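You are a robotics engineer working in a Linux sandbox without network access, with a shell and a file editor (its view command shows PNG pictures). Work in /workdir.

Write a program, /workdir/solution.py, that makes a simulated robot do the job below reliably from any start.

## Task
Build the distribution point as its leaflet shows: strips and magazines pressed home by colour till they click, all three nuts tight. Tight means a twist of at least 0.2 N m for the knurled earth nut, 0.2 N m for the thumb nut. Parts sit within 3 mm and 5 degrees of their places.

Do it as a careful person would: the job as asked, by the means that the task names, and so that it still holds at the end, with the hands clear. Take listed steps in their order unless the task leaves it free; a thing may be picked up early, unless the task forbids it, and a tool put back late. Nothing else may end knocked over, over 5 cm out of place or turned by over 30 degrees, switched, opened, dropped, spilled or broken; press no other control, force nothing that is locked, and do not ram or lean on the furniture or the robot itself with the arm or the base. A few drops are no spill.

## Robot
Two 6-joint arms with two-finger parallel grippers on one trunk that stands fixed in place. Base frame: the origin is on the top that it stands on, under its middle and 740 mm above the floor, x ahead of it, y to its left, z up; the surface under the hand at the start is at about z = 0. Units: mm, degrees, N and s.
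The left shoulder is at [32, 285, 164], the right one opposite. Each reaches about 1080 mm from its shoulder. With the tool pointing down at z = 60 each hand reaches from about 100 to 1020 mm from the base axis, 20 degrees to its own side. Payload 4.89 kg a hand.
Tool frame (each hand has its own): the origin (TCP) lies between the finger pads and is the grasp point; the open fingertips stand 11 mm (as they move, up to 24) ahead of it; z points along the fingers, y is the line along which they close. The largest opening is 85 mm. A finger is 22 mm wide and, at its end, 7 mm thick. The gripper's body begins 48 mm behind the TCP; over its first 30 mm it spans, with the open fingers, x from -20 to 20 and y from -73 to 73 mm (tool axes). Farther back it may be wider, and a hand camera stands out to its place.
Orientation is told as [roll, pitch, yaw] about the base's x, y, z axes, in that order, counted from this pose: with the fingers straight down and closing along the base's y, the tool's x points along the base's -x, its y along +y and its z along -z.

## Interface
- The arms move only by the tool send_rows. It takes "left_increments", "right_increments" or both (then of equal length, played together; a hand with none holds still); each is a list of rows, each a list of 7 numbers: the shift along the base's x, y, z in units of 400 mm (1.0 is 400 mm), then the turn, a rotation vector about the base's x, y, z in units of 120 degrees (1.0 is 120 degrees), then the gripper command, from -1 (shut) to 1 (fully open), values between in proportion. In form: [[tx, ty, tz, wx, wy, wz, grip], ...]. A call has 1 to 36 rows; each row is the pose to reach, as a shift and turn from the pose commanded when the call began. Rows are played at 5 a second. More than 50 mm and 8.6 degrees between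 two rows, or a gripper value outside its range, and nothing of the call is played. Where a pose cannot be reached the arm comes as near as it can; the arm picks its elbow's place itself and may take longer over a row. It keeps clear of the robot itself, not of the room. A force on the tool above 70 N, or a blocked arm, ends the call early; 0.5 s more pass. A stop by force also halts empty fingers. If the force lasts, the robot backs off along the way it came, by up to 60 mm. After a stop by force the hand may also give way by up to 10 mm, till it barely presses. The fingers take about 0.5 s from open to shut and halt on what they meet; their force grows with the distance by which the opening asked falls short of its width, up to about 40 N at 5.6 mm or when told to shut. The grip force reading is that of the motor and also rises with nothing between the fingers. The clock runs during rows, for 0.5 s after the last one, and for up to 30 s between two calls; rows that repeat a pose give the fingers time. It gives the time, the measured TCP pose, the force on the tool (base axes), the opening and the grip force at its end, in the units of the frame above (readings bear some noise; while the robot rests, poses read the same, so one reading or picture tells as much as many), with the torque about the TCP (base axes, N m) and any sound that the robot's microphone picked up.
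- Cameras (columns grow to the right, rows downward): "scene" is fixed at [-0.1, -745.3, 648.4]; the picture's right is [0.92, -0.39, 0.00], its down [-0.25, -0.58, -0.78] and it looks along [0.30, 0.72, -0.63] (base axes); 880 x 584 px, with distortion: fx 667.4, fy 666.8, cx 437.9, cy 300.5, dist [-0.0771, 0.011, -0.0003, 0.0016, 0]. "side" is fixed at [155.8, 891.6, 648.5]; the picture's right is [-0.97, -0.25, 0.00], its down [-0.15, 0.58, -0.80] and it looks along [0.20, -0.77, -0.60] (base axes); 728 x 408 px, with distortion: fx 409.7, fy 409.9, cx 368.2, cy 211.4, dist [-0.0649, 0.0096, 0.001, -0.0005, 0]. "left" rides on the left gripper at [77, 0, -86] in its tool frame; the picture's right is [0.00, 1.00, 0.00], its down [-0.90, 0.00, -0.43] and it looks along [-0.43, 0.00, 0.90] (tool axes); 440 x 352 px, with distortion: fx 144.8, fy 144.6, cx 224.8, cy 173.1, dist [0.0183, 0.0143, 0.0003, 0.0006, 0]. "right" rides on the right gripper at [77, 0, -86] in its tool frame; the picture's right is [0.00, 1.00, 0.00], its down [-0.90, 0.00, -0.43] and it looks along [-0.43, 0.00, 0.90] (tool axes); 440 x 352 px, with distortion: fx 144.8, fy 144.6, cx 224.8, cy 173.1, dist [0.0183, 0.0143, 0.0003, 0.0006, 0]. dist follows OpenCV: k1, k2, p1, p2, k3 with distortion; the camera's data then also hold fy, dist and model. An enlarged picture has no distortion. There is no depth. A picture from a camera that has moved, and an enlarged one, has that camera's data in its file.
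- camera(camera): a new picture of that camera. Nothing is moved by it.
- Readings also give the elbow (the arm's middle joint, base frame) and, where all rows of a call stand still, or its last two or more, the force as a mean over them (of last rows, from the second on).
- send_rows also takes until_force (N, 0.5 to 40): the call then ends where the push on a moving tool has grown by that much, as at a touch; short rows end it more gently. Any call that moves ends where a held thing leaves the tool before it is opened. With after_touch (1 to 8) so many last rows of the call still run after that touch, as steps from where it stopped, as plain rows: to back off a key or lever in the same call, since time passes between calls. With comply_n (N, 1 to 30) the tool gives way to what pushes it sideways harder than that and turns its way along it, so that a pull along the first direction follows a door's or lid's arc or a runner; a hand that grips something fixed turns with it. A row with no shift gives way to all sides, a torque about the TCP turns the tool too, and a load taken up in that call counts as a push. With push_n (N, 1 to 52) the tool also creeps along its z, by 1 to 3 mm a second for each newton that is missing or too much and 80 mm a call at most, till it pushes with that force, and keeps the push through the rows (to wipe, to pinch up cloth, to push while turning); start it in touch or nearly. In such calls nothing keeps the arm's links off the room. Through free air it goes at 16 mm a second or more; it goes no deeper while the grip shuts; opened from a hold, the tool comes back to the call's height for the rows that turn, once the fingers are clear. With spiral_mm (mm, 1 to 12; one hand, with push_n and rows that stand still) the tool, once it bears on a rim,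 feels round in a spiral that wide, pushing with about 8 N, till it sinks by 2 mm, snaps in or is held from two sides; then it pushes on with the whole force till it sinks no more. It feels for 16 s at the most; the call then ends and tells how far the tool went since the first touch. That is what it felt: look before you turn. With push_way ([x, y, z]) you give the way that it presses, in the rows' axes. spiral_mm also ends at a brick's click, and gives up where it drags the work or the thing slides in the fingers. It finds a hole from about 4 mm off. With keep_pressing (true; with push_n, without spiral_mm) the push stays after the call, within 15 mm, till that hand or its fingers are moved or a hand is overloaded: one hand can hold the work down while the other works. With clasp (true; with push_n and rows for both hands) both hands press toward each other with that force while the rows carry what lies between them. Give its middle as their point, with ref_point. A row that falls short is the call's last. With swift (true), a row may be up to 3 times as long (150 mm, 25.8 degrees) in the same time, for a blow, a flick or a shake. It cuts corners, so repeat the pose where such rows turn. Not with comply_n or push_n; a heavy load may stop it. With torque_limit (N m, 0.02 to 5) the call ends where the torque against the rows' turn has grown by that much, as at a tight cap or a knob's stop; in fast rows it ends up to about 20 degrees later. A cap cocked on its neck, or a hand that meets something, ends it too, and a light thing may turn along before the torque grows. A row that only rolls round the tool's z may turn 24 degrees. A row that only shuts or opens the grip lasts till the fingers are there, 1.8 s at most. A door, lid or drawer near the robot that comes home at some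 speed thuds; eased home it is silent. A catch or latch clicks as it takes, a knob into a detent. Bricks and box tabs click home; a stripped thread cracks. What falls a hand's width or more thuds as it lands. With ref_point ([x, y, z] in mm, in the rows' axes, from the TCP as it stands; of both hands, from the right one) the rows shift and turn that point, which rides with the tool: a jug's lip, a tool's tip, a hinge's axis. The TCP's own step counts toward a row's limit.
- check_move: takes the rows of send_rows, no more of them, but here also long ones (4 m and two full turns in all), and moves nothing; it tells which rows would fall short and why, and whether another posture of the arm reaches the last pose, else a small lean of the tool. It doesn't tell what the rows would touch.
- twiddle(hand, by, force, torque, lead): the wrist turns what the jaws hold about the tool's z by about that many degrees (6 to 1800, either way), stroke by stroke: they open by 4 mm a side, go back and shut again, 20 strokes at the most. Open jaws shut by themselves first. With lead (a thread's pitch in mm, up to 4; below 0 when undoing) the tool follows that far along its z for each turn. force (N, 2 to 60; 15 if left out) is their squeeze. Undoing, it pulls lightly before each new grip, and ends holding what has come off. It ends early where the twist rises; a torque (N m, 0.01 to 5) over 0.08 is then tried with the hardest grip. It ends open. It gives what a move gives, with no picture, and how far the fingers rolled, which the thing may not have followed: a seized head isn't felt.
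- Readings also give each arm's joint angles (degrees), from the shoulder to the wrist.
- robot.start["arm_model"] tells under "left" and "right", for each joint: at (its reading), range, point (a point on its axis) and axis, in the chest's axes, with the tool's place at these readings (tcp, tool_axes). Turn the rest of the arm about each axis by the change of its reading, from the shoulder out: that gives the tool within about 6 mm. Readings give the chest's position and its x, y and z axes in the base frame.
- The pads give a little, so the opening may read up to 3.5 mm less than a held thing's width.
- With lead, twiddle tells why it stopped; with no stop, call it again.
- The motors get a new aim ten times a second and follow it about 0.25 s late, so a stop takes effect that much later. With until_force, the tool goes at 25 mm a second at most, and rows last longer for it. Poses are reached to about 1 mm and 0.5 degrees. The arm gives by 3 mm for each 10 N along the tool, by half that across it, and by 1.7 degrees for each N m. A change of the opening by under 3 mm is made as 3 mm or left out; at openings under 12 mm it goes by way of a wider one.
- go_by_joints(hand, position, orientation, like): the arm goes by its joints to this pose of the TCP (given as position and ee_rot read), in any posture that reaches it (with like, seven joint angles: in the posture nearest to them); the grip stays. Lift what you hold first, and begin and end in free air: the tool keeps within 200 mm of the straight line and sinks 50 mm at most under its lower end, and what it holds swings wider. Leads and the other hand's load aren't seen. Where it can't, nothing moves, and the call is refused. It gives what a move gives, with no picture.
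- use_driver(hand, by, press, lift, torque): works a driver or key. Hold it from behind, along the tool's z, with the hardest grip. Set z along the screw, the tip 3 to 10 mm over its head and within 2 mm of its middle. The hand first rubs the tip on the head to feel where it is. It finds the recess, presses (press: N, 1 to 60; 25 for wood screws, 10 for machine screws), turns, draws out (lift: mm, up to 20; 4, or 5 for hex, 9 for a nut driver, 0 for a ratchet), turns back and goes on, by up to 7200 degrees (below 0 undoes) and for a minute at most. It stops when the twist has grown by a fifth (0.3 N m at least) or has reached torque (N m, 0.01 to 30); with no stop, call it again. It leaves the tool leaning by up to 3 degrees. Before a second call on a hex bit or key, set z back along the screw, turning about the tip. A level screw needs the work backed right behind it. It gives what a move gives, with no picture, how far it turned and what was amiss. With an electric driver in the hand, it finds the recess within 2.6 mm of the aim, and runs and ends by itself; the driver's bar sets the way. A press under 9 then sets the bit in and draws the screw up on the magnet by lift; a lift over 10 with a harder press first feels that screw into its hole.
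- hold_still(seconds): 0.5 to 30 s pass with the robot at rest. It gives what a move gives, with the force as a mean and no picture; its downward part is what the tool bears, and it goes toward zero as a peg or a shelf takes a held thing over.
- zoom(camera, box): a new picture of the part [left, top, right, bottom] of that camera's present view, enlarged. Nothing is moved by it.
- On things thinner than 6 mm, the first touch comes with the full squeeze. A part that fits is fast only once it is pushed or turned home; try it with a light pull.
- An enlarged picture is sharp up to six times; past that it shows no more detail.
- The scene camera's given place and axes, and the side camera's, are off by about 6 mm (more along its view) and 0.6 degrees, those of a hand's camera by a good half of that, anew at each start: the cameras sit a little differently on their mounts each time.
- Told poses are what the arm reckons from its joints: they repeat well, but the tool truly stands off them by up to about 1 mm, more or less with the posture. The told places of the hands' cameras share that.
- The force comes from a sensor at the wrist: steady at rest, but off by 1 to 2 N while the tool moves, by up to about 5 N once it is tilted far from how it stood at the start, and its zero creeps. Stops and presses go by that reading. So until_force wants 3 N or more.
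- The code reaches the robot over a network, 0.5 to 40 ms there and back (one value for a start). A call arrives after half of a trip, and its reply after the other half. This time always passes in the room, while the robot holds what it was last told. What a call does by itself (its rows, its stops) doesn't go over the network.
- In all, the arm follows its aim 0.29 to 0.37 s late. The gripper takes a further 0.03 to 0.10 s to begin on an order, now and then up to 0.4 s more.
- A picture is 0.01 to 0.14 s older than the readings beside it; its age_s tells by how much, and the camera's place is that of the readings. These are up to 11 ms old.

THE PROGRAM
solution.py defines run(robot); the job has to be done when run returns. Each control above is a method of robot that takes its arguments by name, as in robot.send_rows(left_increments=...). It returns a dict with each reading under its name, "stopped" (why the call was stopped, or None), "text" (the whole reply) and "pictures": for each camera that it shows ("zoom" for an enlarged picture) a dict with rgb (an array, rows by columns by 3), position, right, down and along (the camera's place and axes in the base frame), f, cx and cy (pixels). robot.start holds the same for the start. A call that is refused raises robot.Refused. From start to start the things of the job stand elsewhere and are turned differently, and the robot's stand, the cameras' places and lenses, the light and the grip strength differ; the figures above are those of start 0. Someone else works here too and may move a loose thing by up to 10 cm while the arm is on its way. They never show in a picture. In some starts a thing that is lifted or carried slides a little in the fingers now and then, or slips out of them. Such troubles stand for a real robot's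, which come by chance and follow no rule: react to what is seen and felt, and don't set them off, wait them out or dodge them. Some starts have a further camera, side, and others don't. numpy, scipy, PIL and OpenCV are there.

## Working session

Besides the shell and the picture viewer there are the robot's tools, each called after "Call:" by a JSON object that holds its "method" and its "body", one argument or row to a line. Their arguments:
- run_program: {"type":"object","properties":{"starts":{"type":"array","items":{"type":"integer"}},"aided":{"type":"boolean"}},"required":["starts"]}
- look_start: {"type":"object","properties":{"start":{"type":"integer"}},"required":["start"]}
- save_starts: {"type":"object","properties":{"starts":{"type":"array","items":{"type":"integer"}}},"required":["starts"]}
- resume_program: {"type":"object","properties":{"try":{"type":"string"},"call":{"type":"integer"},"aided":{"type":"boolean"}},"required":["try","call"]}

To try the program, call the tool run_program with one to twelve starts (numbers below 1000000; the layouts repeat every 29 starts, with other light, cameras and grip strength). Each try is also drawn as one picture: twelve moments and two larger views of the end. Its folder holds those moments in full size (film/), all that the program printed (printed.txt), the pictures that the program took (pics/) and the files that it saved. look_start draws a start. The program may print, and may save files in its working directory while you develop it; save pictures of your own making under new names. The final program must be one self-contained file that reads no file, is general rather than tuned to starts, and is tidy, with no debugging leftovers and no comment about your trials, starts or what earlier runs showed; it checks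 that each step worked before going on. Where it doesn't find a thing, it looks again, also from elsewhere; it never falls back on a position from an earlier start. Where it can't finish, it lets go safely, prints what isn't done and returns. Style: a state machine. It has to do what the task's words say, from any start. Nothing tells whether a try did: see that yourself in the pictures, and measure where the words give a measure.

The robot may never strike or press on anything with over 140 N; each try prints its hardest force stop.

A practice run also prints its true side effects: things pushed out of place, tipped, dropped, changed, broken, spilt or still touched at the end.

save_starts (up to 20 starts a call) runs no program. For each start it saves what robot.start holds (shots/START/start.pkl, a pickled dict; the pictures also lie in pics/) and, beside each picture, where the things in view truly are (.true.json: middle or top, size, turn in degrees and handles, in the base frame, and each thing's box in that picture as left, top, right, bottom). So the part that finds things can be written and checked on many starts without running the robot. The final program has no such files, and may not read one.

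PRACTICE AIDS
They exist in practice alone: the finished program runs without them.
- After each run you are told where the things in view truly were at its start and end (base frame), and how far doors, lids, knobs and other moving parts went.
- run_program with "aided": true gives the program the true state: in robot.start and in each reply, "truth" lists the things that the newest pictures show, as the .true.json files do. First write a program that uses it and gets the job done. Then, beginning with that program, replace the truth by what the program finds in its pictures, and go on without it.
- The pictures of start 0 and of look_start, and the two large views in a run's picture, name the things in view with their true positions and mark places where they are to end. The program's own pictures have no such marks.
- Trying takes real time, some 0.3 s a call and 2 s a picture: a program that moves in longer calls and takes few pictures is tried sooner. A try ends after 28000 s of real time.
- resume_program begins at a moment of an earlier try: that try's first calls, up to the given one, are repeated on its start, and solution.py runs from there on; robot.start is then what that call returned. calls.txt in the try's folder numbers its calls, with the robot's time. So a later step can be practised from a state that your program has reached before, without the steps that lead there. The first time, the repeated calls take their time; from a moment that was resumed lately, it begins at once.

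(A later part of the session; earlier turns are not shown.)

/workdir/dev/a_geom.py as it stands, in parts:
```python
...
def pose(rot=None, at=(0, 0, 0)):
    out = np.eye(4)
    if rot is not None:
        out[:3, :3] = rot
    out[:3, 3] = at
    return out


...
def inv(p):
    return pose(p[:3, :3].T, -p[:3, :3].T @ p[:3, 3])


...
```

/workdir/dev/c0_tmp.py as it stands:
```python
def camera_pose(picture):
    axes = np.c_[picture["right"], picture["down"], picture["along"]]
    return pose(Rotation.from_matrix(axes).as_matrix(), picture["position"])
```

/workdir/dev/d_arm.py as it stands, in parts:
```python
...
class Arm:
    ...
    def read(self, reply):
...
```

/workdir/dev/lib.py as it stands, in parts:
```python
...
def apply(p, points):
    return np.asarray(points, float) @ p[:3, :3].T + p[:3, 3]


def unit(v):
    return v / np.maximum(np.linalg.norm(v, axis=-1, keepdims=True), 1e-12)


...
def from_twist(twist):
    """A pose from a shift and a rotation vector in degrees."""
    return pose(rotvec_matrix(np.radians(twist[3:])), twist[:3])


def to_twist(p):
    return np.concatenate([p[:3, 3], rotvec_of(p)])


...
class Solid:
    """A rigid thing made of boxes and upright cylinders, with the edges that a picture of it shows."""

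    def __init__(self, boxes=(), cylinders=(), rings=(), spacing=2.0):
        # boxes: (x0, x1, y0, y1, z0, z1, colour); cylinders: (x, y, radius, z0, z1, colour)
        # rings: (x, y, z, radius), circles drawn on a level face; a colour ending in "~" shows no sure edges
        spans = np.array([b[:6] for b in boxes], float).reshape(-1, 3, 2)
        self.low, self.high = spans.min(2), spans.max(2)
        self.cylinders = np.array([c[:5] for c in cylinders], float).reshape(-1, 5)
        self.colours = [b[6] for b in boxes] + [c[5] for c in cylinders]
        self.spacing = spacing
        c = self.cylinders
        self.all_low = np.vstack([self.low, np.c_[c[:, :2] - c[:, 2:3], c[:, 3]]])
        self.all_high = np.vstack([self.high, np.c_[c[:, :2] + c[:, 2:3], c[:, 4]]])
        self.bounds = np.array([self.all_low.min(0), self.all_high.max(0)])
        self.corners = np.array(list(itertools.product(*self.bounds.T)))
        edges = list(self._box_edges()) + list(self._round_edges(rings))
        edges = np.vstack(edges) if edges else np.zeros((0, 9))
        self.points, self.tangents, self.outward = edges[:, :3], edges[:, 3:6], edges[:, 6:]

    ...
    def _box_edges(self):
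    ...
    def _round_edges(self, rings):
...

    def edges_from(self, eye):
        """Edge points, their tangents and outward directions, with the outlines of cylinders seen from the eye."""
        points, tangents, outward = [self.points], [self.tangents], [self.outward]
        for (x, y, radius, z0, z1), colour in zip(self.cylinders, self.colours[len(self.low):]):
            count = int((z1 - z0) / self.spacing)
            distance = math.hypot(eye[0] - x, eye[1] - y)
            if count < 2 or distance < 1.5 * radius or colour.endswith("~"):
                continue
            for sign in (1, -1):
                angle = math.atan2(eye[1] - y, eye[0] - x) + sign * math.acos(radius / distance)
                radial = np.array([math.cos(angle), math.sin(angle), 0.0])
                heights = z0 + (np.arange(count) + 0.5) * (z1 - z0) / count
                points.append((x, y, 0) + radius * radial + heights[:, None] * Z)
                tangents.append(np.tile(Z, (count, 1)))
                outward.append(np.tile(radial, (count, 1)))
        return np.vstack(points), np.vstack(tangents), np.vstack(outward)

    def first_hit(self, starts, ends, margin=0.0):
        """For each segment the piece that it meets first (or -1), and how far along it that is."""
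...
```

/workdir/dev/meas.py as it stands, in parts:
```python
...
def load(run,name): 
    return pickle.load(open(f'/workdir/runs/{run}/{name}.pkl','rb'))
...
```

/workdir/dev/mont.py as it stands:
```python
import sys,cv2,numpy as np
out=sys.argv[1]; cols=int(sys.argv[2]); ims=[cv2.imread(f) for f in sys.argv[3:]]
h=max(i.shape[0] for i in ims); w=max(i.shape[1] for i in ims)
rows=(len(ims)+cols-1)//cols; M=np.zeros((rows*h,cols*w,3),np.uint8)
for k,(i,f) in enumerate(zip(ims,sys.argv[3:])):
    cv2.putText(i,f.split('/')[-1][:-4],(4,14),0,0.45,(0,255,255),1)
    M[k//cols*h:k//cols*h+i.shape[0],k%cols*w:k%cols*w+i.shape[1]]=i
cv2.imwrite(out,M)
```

View /workdir/pics/m.png

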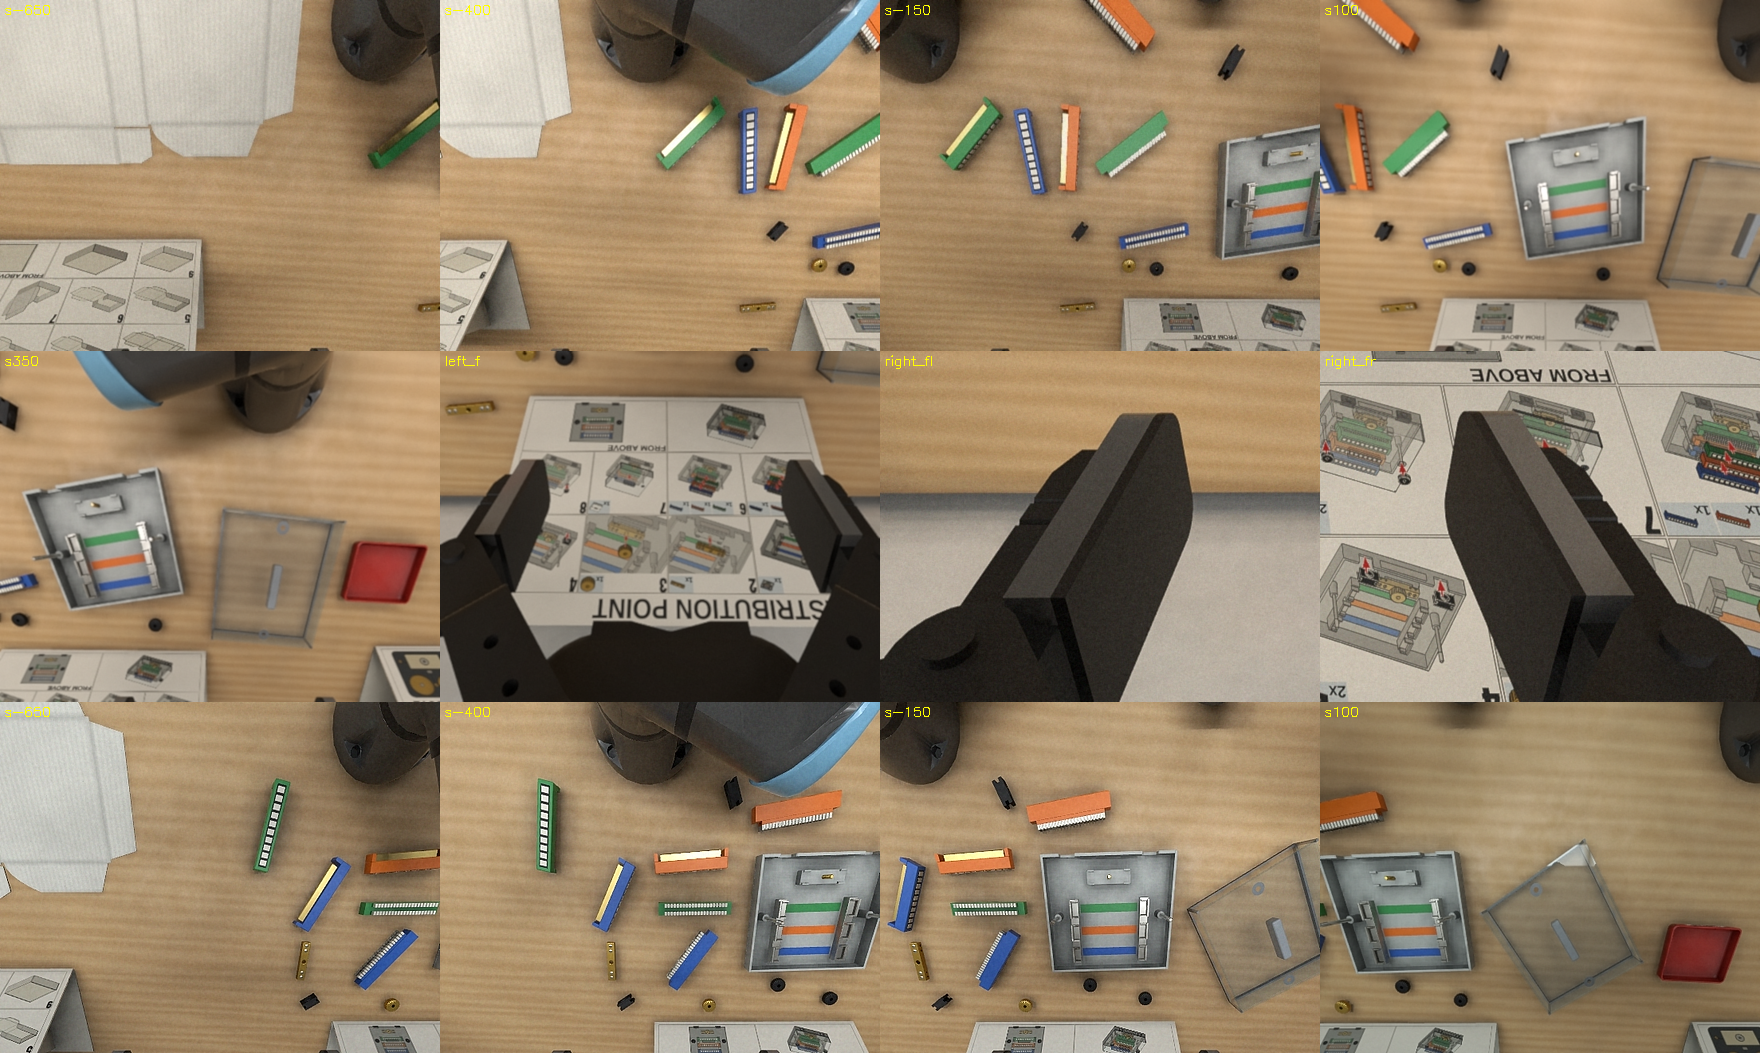

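```bash
cd /workdir
cd dev && python3 - <<'EOF'
import pickle,numpy as np,sys
exec(open('a_geom.py').read()); exec(open('c0_tmp.py').read())
TD=pose(np.diag([-1.,1,-1]))
out=[]
for s in range(32):
    st=pickle.load(open(f'../shots/{s}/start.pkl','rb'))
    for side in('left','right'):
        T=pose(Rotation.from_euler('xyz',st[side+'_ee_rot'],degrees=True).as_matrix(),st[side+'_position'])@TD
        c=inv(T)@camera_pose(st['pictures'][side])
        out.append([*c[:3,3],np.degrees(np.arctan2(-c[0,2],c[2,2])),c[1,2],c[0,0],st['pictures'][side]['f'],st['pictures'][side]['cx'],st['pictures'][side]['cy']])
out=np.array(out); print(out.mean(0).round(3),out.std(0).round(3))
print({k:(v if k!='rgb' else v.shape) for k,v in st['pictures']['left'].items()})
p=pickle.load(open('../runs/015_start13/left_f.pkl','rb')); print({k:(v if k!='rgb' else v.shape) for k,v in p.items() if k!='reading'})
EOF
cd ../runs && python3 ../dev/mont.py ../pics/m.png 4 015_start{1,2,3,4,7,8}/{left,right}_f.png
```

```text
[ 7.6818e+01  4.0000e-02 -8.5867e+01  2.5491e+01 -0.0000e+00  0.0000e+00
  1.4480e+02  2.2480e+02  1.7310e+02] [0.392 0.373 0.608 0.053 0.001 0.001 0.    0.    0.   ]
{'position': array([397.2,  36.8, 379.1]), 'right': array([-0.0027,  1.    , -0.0022]), 'down': array([0.9032, 0.0033, 0.4294]), 'along': array([ 4.294e-01, -8.000e-04, -9.032e-01]), 'f': 144.8, 'cx': 224.8, 'cy': 173.1, 'fy': 144.6, 'dist': array([0.0183, 0.0143, 0.0003, 0.0006, 0.    ]), 'model': 'radial', 'age_s': 0.044, 'rgb': (352, 440, 3)}
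{'position': array([269. , 100.3, 498.9]), 'right': array([-1.e-03,  1.e+00,  7.e-04]), 'down': array([9.021e-01, 6.000e-04, 4.314e-01]), 'along': array([ 0.4314,  0.001 , -0.9021]), 'f': 357.3, 'cx': 219.7, 'cy': 57.2, 'age_s': 0.109, 'rgb': (351, 440, 3)}
```

View /workdir/pics/m.png

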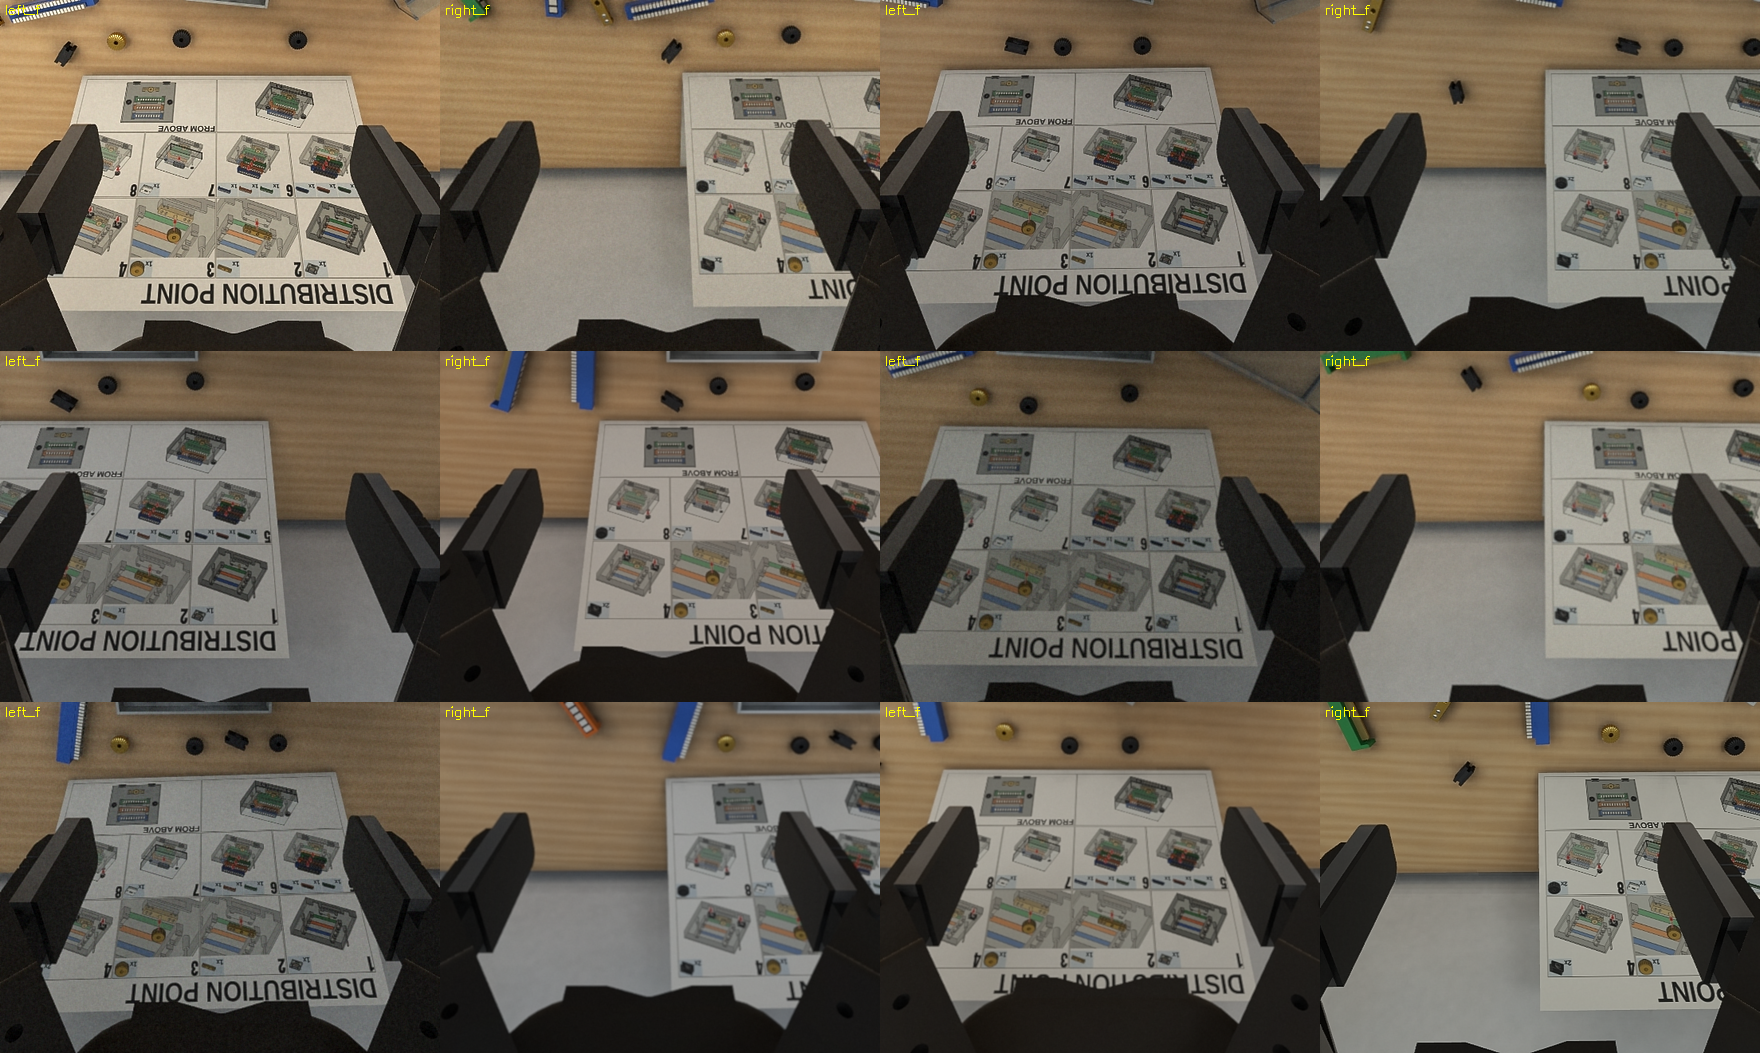

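```bash
cd /workdir/dev && python3 - <<'EOF'
s=open('a_geom.py').read()
s=s.replace('''    def __init__(self, boxes=(), cylinders=(), rings=(), spacing=2.0):''','''    def __init__(self, boxes=(), cylinders=(), rings=(), lines=(), spacing=2.0):''')
s=s.replace('''        # rings: (x, y, z, radius), circles drawn on a level face; a colour ending in "~" shows no sure edges
''','''        # rings: (x, y, z, radius) and lines: (start, end) are further edges; a colour ending in "~" shows none
''')
s=s.replace('''        edges = list(self._box_edges()) + list(self._round_edges(rings))
''','''        edges = [*self._box_edges(), *self._round_edges(rings), *self._line_edges(lines)]
''')
s=s.replace('''    def edges_from(self, eye):''','''    def _line_edges(self, lines):
        for start, end in np.array(lines, float):
            count = max(1, int(np.linalg.norm(end - start) / self.spacing))
            points = start + (np.arange(count)[:, None] + 0.5) * (end - start) / count
            yield np.hstack([points, np.tile(unit(end - start), (count, 1)), np.zeros((count, 3))])

    def edges_from(self, eye):''')
open('a_geom.py','w').write(s)
EOF
cat > c_vision.py <<'EOF'

# ------------------------------------------------------------------------------------------------ vision

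def camera_pose(picture):
    axes = np.c_[picture["right"], picture["down"], picture["along"]]
    return pose(Rotation.from_matrix(axes).as_matrix(), picture["position"])


def sample(image, pixels, smooth=cv2.INTER_LINEAR):
    """The image's values at an (m, n, 2) array of pixels."""
    return cv2.remap(image, np.ascontiguousarray(pixels, np.float32), None, smooth, borderMode=cv2.BORDER_REPLICATE)


def grid(*ranges):
    """Twists on a grid; each of the six ranges is 0, or (low, high, step)."""
    axes = [np.arange(r[0], r[1] + 1e-6, r[2]) if r else [0.0] for r in ranges]
    return np.stack(np.meshgrid(*axes, indexing="ij"), -1).reshape(-1, 6)


def twisted(start, frame, twist):
    """The pose after a twist that is given in the frame's axes and about its origin."""
    return frame @ from_twist(twist) @ inv(frame) @ start


class View:
    """An enlarged picture of a hand camera, and the ways to lay a model over it."""

    def __init__(self, picture, mount):
        self.rgb = picture["rgb"]
        self.height, self.width = self.rgb.shape[:2]
        self.f, self.centre = picture["f"], np.array([picture["cx"], picture["cy"]])
        self.pose = camera_pose(picture) @ mount
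        self.eye = self.pose[:3, 3]
        self.tone = 16 * np.sqrt(self.rgb.astype(np.float32) + 4)
        self.screens = []       # (solid, pose) of what stands in the way of the view

    def project(self, points):
        local = apply(inv(self.pose), points)
        return local[..., :2] / np.maximum(local[..., 2:], 1.0) * self.f + self.centre

    def project_twisted(self, points, frame, twists):
        """Pixels of the points for each of the twists."""
        seen = inv(self.pose) @ frame
        turns = seen[:3, :3] @ Rotation.from_rotvec(twists[:, 3:], degrees=True).as_matrix()
        local = apply(inv(frame), points).astype(np.float32) @ turns.transpose(0, 2, 1).astype(np.float32)
        local += apply(seen, twists[:, :3])[:, None].astype(np.float32)
        return local[..., :2] / local[..., 2:] * np.float32(self.f) + self.centre.astype(np.float32)

    def rays(self, pixels):
        return np.c_[(pixels - self.centre) / self.f, np.ones(len(pixels))] @ self.pose[:3, :3].T

    def scale(self, point):
        """Pixels to a millimetre at this point."""
        return self.f / max(apply(inv(self.pose), point)[2], 1.0)

    def shows(self, points, border=0.0):
        """Which points lie in the picture with nothing known in front of them."""
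        pixels = self.project(points)
        shown = ((pixels >= border) & (pixels <= np.array([self.width, self.height]) - 1 - border)).all(1)
        for solid, at in self.screens:
            shown &= solid.first_hit(apply(inv(at), points), apply(inv(at), self.eye), 1.0)[0] < 0
        return shown

    def outline(self, solid, at, border):
        """The solid's visible edge points, and the edges' normals in the picture."""
        eye = apply(inv(at), self.eye)
        points, tangents, outward = solid.edges_from(eye)
        free = solid.first_hit(points + 0.1 * (outward + unit(eye - points)), eye)[0] < 0
        points, ahead = apply(at, points[free]), apply(at, (points + 0.1 * tangents)[free])
        shown = self.shows(points, border)
        return points[shown], unit(self.project(ahead[shown]) - self.project(points[shown]))[:, ::-1] * (1, -1)

    def nearest_edges(self, pixels, normals, reach):
        """How far along each normal the picture has an edge, and how strong that is."""
        steps = np.arange(-reach - 1, reach + 1.01, 0.5)
        lines = pixels[:, None] + steps[:, None] * normals[:, None]
        along = (normals[:, ::-1] * (1, -1))[:, None]
        profile = sum(sample(self.tone, lines + k * along, cv2.INTER_CUBIC) for k in range(-2, 3)) / 5
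        slope = np.linalg.norm(profile[:, 3:] - profile[:, :-3], axis=2) / 1.5
        steps = (steps[3:] + steps[:-3]) / 2
        peaks = (slope[:, 1:-1] > slope[:, :-2]) & (slope[:, 1:-1] >= slope[:, 2:])
        merit = peaks * np.sqrt(slope[:, 1:-1]) * np.exp(-0.5 * (steps[1:-1] / (0.6 * reach)) ** 2)
        best, rows = merit.argmax(1) + 1, np.arange(len(pixels))
        before, top, after = slope[rows, best - 1], slope[rows, best], slope[rows, best + 1]
        offsets = steps[best] + 0.25 * (before - after) / np.minimum(before - 2 * top + after, -1e-6)
        return np.where(peaks.any(1), offsets, reach), np.where(peaks.any(1), top, 0.0)

    def fit(self, solid, start, frame, spread, reach=1.5, twist=(0,) * 6):
        """Fits a pose to the edges within reach (mm); spread is its uncertainty in the frame's six directions.

        Gives the pose, and the share of the solid's edges that the picture bears out.
        """
        twist, spread, share = np.array(twist, float), np.array(spread, float), 0.0
        scale = self.scale(apply(start, solid.bounds.mean(0)))
        fine = max(1.5, 0.5 * scale)
        for window in [*np.geomspace(max(reach * scale, fine), fine, 4), fine]:
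            points, normals = self.outline(solid, twisted(start, frame, twist), window + 3)
            if len(points) < 12:
                return start, 0.0
            offsets, strength = self.nearest_edges(self.project(points), normals, window)
            nudged = self.project_twisted(points, frame, np.vstack([np.zeros(6), 0.1 * np.eye(6)]))
            slopes = ((nudged[1:] - nudged[0]) * normals).sum(2).T / 0.1
            trust = np.clip((strength - 1.5) / 6, 0, 1) * 60 / len(points) / (fine / 5) ** 2
            step = np.zeros(6)
            for width in np.geomspace(window, max(window / 3, fine / 2), 4):
                weights = trust / (1 + ((offsets - slopes @ step) / width) ** 2) ** 2
                step = np.linalg.solve(slopes.T @ (slopes * weights[:, None]) + np.diag(spread ** -2.0),
                                       slopes.T @ (weights * offsets) - twist / spread ** 2)
            twist += step
            share = np.mean((np.abs(offsets - slopes @ step) < 0.45 * fine) & (strength > 2.5))
        return twisted(start, frame, twist), share

    def search(self, solid, start, frame, spread, twists, step):
        """Like fit, but tries the most promising of the twists, which lie a step (mm) apart."""
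        blur = max(0.8, 0.4 * step * self.scale(apply(start, solid.bounds.mean(0))))
        soft = cv2.GaussianBlur(self.tone, (0, 0), 0.9)
        across, down = (cv2.Sobel(soft, cv2.CV_32F, *order) / 8 for order in ((1, 0), (0, 1)))
        tensor = np.dstack([(across ** 2 - down ** 2).sum(2), (2 * across * down).sum(2)])
        field = cv2.GaussianBlur(tensor / (np.linalg.norm(tensor, axis=2, keepdims=True) + 16), (0, 0), blur)
        scores = np.zeros(len(twists))
        turns, group = np.unique(twists[:, 3:].round(3), axis=0, return_inverse=True)
        for index, turned in enumerate(turns):
            members = np.flatnonzero(group.ravel() == index)
            middle = np.r_[twists[members, :3].mean(0), turned]
            points, normals = self.outline(solid, twisted(start, frame, middle), 2)
            if len(points) >= 12:
                keep = slice(None, None, 1 + len(points) // 250)
                wanted = np.c_[normals[keep, 0] ** 2 - normals[keep, 1] ** 2, 2 * normals[keep, 0] * normals[keep, 1]]
                found = sample(field, self.project_twisted(points[keep], frame, twists[members] - middle))
                scores[members] = (found * wanted).sum(2).mean(1)
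        results = []
        for _ in range(4):
            best = twists[scores.argmax()]
            results.append(self.fit(solid, start, frame, spread, step, best))
            scores[np.abs(twists - best).max(1) < 2.5 * step] = -1
        return max(results, key=lambda result: result[1])
EOF
cat > build.py <<'EOF'
import sys,glob,os
os.chdir('/workdir/dev')
files=sorted(glob.glob('[a-h]_*.py'))
src=''.join(open(f).read() for f in files)
open('lib.py','w').write(src)
if len(sys.argv)>1:
    extra=''.join(open(f).read() for f in sys.argv[1:] if f!='final')
    open('../solution.py','w').write(src+extra)
EOF
rm c0_tmp.py; python3 build.py
cat > dv.py <<'EOF'
import sys,pickle,glob,json,time
sys.path.insert(0,'/workdir/dev')
from lib import *
CAM=pose(np.c_[[0,1,0],[-math.cos(math.radians(25.5)),0,-math.sin(math.radians(25.5))],[-math.sin(math.radians(25.5)),0,math.cos(math.radians(25.5))]],(77,0,-86))
def load(run,name): return pickle.load(open(f'/workdir/runs/{run}/{name}.pkl','rb'))
def dots(v,S,T,img=None,k=1,col=(255,0,255),r=0.8):
    im=cv2.resize(v.rgb[:,:,::-1],None,fx=k,fy=k,interpolation=cv2.INTER_CUBIC) if img is None else img
    P,_=v.outline(S,T,0)
    for u in (v.project(P)+0.5)*k-0.5: cv2.circle(im,(int(u[0]*16),int(u[1]*16)),int(r*16),col,-1,cv2.LINE_AA,4)
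    return im
def mont(ims,cols,name='m'):
    h=max(i.shape[0] for i in ims); w=max(i.shape[1] for i in ims)
    M=np.zeros(((len(ims)+cols-1)//cols*h,cols*w,3),np.uint8)
    for k,i in enumerate(ims): M[k//cols*h:k//cols*h+i.shape[0],k%cols*w:k%cols*w+i.shape[1]]=i
    cv2.imwrite(f'/workdir/pics/{name}.png',M)
def truth(s):
    th={}
    for f in glob.glob(f'/workdir/shots/{s}/pics/*.true.json'):
        for t in json.load(open(f))['things']:
            if 'size' in t: th[(t['name'],tuple(t['centre']))]=t
    return list(th.values())
np.set_printoptions(precision=2,suppress=True,linewidth=160)
EOF
cat > p1.py <<'EOF'
from dv import *
def pads(h=42.6,ti=1.0,to=6.6,base=-26.5,tip=11,xs=10.8,xf=10.8):
    lines=[]
    for s in(1,-1):
        lines+=[((11,s*(h+to),base+1),(11,s*(h+to),tip-7)),((11,s*(h+ti),base+1),(11,s*(h+ti),tip-7)),
                ((11,s*(h+ti+.5),base),(11,s*(h+to-.5),base)),((-xf,s*h,base+1),(-xf,s*h,tip-7)),((-4,s*h,tip),(4,s*h,tip))]
    return Solid([(0,1,0,1,-20,-19,'~')],lines=lines,spacing=0.7)
if __name__=='__main__':
    ims=[]
    for s in (1,13):
        for side in('left','right'):
            p=load(f'015_start{s}',side+'_f'); v=View(p,np.eye(4)); T=v.pose@inv(CAM)
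            S=pads(); fr=T@CAM
            t=time.time()
            P,q=v.search(S,T,fr,(4,4,6,.4,.4,.4),grid((-7,7,1.4),(-7,7,1.4),(-12,12,2.4),0,0,0),1.4)
            m=inv(v.pose)@T@inv(P)@v.pose
            print(s,side,to_twist(m),q,time.time()-t)
            ims.append(dots(v,S,P))
            for n in('_fl','_fr'):
                ims.append(dots(View(load(f'015_start{s}',side+n),m),S,T))
    mont(ims,3)
EOF
python3 p1.py
```

```text
1 left [-2.55 -1.65  0.03  0.13  0.09 -0.23] 0.9321428571428572 0.06067371368408203
1 right [-3.33 -2.61  6.56 -0.    0.54 -0.53] 0.8435114503816794 0.05904722213745117
13 left [-1.95  1.87 -7.79 -0.18 -0.04 -0.02] 0.8531468531468531 0.06107163429260254
13 right [-1.16 -2.76 -0.04  0.21  0.36 -0.46] 0.8076923076923077 0.06093096733093262
```

View /workdir/pics/m.png

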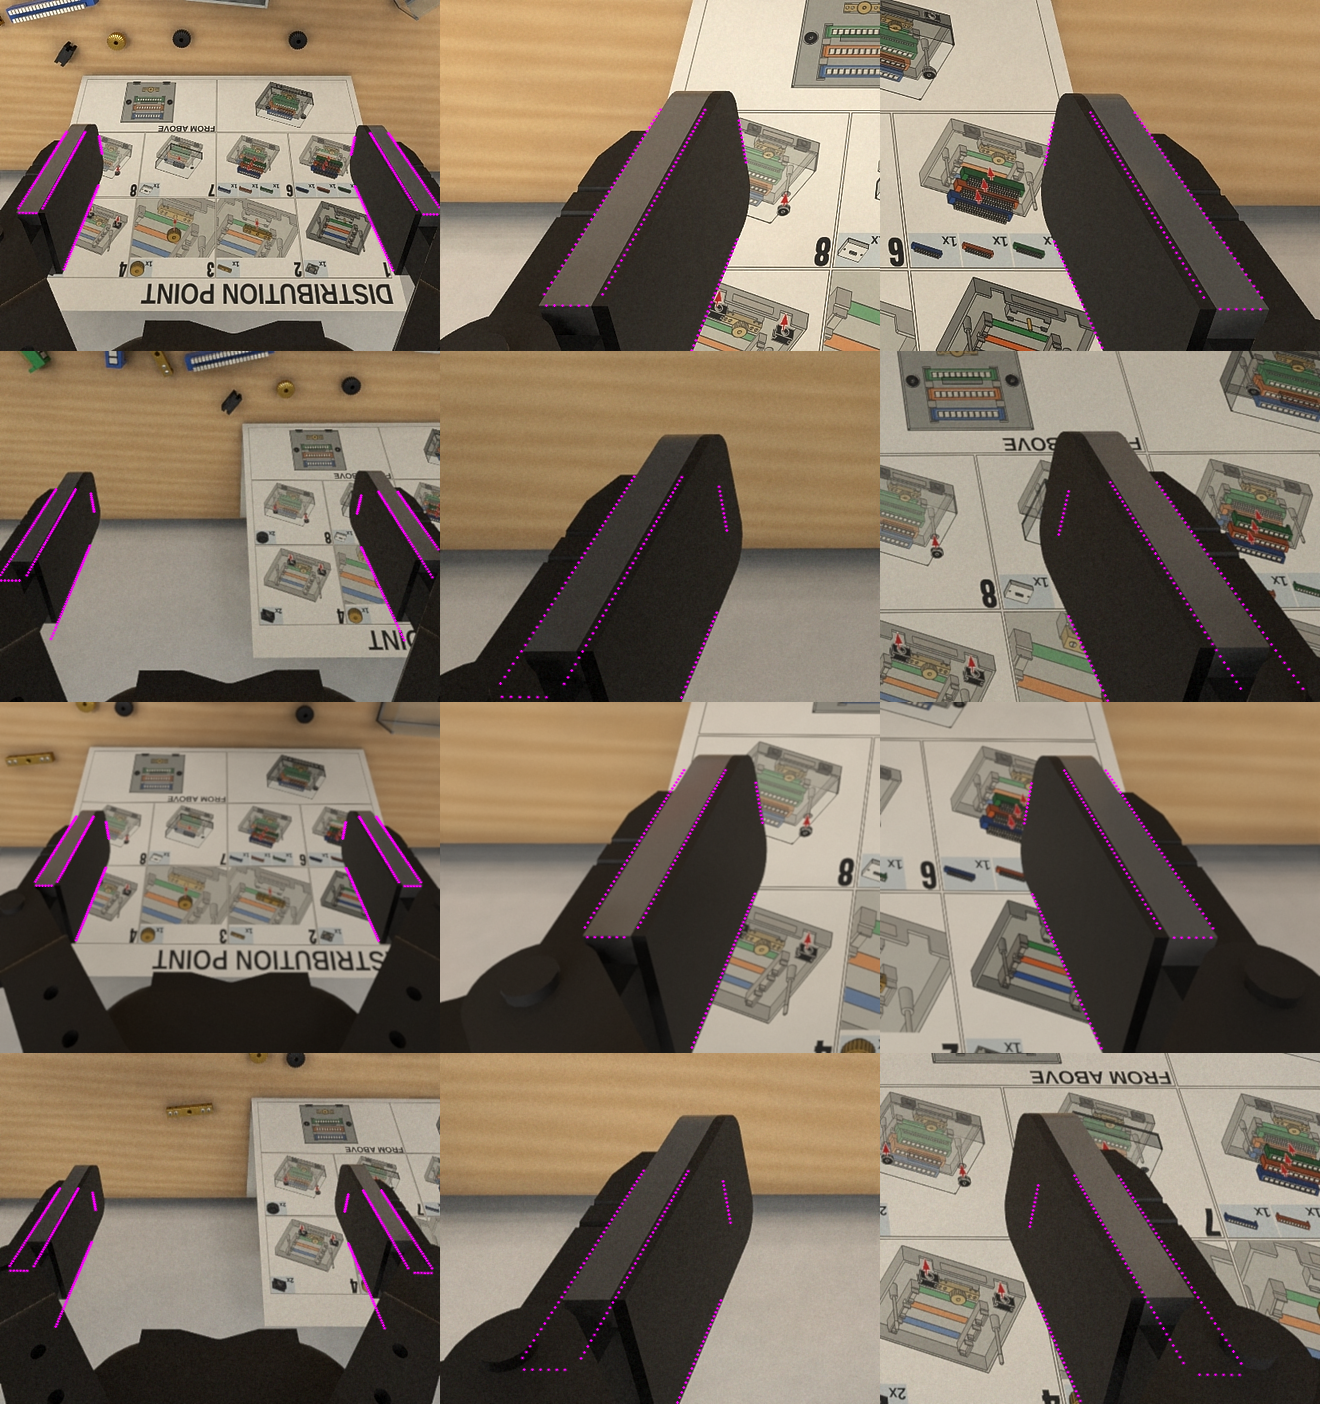

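```bash
cd /workdir/dev && python3 - <<'EOF'
s=open('a_geom.py').read()
a=s.index('    def _line_edges'); b=s.index('    def edges_from')
s=s[:a]+'''    @staticmethod
    def _line_edges(lines, count=12):
        for start, end in np.array(lines, float):
            points = np.linspace(start, end, count)
            yield np.hstack([points, np.tile(unit(end - start), (count, 1)), np.zeros((count, 3))])

'''+s[b:]
open('a_geom.py','w').write(s)
EOF
python3 build.py; cat > p1.py <<'EOF'
from dv import *
from scipy.optimize import least_squares
def lines(h=42.6,ti=1.2,to=6.6,base=-26.5,tip=11,xf=10.8,cz=8.5,kx=-9.0):
    out=[]
    for s in(1,-1):
        out+=[((11,s*(h+to),base+1),(11,s*(h+to),tip-7)),((11,s*(h+ti),base+1),(11,s*(h+ti),tip-7)),
                ((11,s*(h+2),base),(11,s*(h+6),base)),((-xf,s*h,base+5),(-xf,s*h,tip-7)),((-4,s*h,tip),(4,s*h,tip)),
                ((10,s*(h+1.5),cz),(10,s*(h+5.5),cz))]
    return out
def pads(**k): return Solid([(0,1,0,1,-20,-19,'~')],lines=lines(**k))
starts=[1,2,3,4,7,8,11,13,15,18,22,26]
if __name__=='__main__':
    ims=[]; par=dict(ti=1.2,to=6.6,base=-26.5,xf=10.8,cz=8.5); M={}
    for it in range(3):
        S=pads(**par); data=[]
        for s in starts:
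            for side in('left','right'):
                p=load(f'015_start{s}',side+'_f'); v=View(p,np.eye(4)); T=v.pose@inv(CAM); fr=T@CAM
                P,q=v.search(S,T,fr,(4,4,6,.4,.4,.4),grid((-7,7,1),(-7,7,1),(-12,12,1.5),0,0,0),1.0)
                m=inv(v.pose)@T@inv(P)@v.pose; M[s,side]=m
                obs=[]
                for n in('_fl','_fr'):
                    w=View(load(f'015_start{s}',side+n),m); W=apply(T,S.points); ok=w.shows(W,8); u=w.project(W)
                    nn=unit(w.project(apply(T,S.points+.1*S.tangents))-u)[:,::-1]*(1,-1)
                    o,st=w.nearest_edges(u[ok],nn[ok],4); idx=np.flatnonzero(ok)[st>2.5]
                    obs.append((w,idx,(u[ok]+o[:,None]*nn[ok])[st>2.5],nn[idx]))
                data.append((T,fr,obs,s,side,q))
                if it==2 and len(ims)<12: ims.append(dots(v,S,P))
        keys=list(par)
        def res(x):
            pts=np.vstack([np.linspace(a,b,12) for a,b in np.array(lines(**dict(zip(keys,x))),float)]); r=[]
            for k,(T,fr,obs,*_) in enumerate(data):
                W=apply(twisted(T,fr,x[len(keys)+6*k:len(keys)+6*k+6]),pts)
                for w,idx,u,n in obs: r.append(((w.project(W[idx])-u)*n).sum(1))
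            return np.concatenate(r)
        o=least_squares(res,np.r_[list(par.values()),np.zeros(6*len(data))],loss='soft_l1',f_scale=0.3,max_nfev=6)
        par=dict(zip(keys,o.x)); print({k:round(float(x),2) for k,x in par.items()},np.median(abs(o.fun)))
    D=o.x[len(keys):].reshape(-1,6); A=[]
    for d,(T,fr,obs,s,side,q) in zip(D,data):
        print(s,side,to_twist(M[s,side]),round(q,2),'6x change',d,'at pad',(apply(from_twist(d),apply(inv(CAM),[0,0,0]))-apply(inv(CAM),[0,0,0])))
        A.append(to_twist(M[s,side]@inv(from_twist(d))))
    print(np.mean(A,0),np.std(A,0))
    pickle.dump(M,open('mounts.pkl','wb')); mont(ims,4)
EOF
python3 p1.py
```

```text
{'ti': 1.32, 'to': 6.49, 'base': -26.49, 'xf': 11.3, 'cz': 8.64} 0.24695148087814245
{'ti': 1.31, 'to': 6.34, 'base': -26.59, 'xf': 11.29, 'cz': 8.58} 0.14987462690182513
{'ti': 1.27, 'to': 6.3, 'base': -26.64, 'xf': 11.34, 'cz': 8.57} 0.1950354183750584
1 left [-2.54 -1.81  0.45 -0.12  0.08 -0.23] 1.0 6x change [ 0.01 -0.    0.01  0.    0.02 -0.01] at pad [ 0.04 -0.01  0.01]
1 right [-1.45 -0.78  1.95 -0.39  0.03  0.22] 1.0 6x change [ 0.01 -0.    0.02  0.02  0.03 -0.01] at pad [ 0.06 -0.04  0.03]
2 left [ 2.36  2.92  0.87 -0.22  0.17  0.58] 1.0 6x change [ 0.01 -0.    0.02  0.02  0.03 -0.03] at pad [ 0.09 -0.05  0.04]
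2 right [-2.98  1.57 -0.57 -0.23  0.02  0.04] 0.99 6x change [ 0.01 -0.    0.03  0.01  0.02 -0.01] at pad [ 0.05 -0.02  0.03]
3 left [ 1.21 -0.07  6.49 -0.24  0.05 -0.08] 0.98 6x change [ 0.01 -0.02 -0.08  0.01 -0.   -0.05] at pad [ 0.03 -0.05 -0.07]
3 right [-1.03 -1.15 -4.51 -0.41  0.17 -0.13] 0.99 6x change [ 0.01 -0.    0.03  0.02  0.03 -0.  ] at pad [ 0.08 -0.05  0.05]
4 left [ 3.5  -1.09  2.65  0.38  0.11  0.46] 1.0 6x change [ 0.   -0.    0.05  0.02  0.01 -0.02] at pad [ 0.04 -0.04  0.06]
4 right [-1.16  0.02  5.25  0.07  0.03  0.12] 1.0 6x change [0.01 0.   0.01 0.03 0.03 0.01] at pad [ 0.07 -0.05  0.03]
7 left [-0.05  1.57 -0.48  0.08  0.12  0.42] 0.99 6x change [ 0.01 -0.03 -0.04  0.02  0.01 -0.02] at pad [ 0.04 -0.07 -0.03]
7 right [ 1.95  2.97 -3.15  0.22  0.09  0.19] 0.99 6x change [0.01 0.   0.08 0.03 0.02 0.01] at pad [ 0.04 -0.06  0.1 ]
8 left [-0.25  4.33 -2.47 -0.04  0.12 -0.11] 0.99 6x change [ 0.01 -0.    0.05  0.03  0.02  0.  ] at pad [ 0.05 -0.05  0.06]
8 right [ 3.62  0.33  7.25 -0.17  0.37  0.36] 1.0 6x change [-0.   -0.   -0.01  0.01 -0.    0.02] at pad [-0.02 -0.03 -0.  ]
11 left [ 1.79 -1.93 -0.33  0.16 -0.26 -0.06] 1.0 6x change [ 0.    0.    0.    0.01  0.01 -0.02] at pad [ 0.04 -0.01  0.  ]
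11 right [-2.92  2.15 -3.47  0.12  0.27  0.02] 1.0 6x change [ 0.01 -0.01  0.01  0.01  0.02 -0.02] at pad [ 0.06 -0.03  0.01]
13 left [-2.24  2.11 -7.74 -0.09  0.07 -0.07] 0.96 6x change [ 0.01 -0.01  0.05  0.03  0.03  0.01] at pad [ 0.06 -0.08  0.07]
13 right [ 0.19  0.52 -8.03 -0.33  0.04  0.15] 1.0 6x change [-0.    0.03  0.07 -0.03  0.   -0.01] at pad [0.01 0.09 0.06]
15 left [ 2.19  2.25 -0.7  -0.42  0.1  -0.15] 0.96 6x change [0.01 0.   0.01 0.02 0.02 0.01] at pad [ 0.04 -0.03  0.02]
15 right [-0.32 -1.74  6.81  0.09  0.05  0.11] 1.0 6x change [-0.01 -0.01 -0.    0.01 -0.    0.02] at pad [-0.02 -0.03  0.  ]
18 left [1.47 1.49 1.48 0.26 0.14 0.1 ] 0.99 6x change [ 0.01 -0.02  0.05  0.06 -0.   -0.07] at pad [ 0.04 -0.14  0.08]
18 right [ 1.63  2.22  1.75 -0.16  0.63  0.03] 0.99 6x change [0.   0.01 0.06 0.01 0.01 0.  ] at pad [ 0.02 -0.01  0.07]
22 left [-1.36  3.34 -0.83 -0.07  0.65  0.14] 1.0 6x change [ 0.01 -0.02 -0.02  0.02  0.02 -0.01] at pad [ 0.06 -0.07 -0.01]
22 right [ 1.76  0.81  0.03 -0.18  0.11 -0.25] 0.99 6x change [0.   0.01 0.07 0.01 0.02 0.02] at pad [ 0.03 -0.01  0.07]
26 left [-0.67 -1.33 -6.56 -0.03  0.4   0.04] 1.0 6x change [ 0.01 -0.01  0.06  0.03  0.03  0.01] at pad [ 0.06 -0.06  0.07]
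26 right [-2.12 -0.98  0.22  0.   -0.1  -0.06] 1.0 6x change [-0.01 -0.01  0.04  0.03 -0.    0.01] at pad [-0.01 -0.07  0.05]
[ 0.1   0.74 -0.17 -0.09  0.13  0.08] [1.96 1.8  4.12 0.21 0.2  0.22]
```

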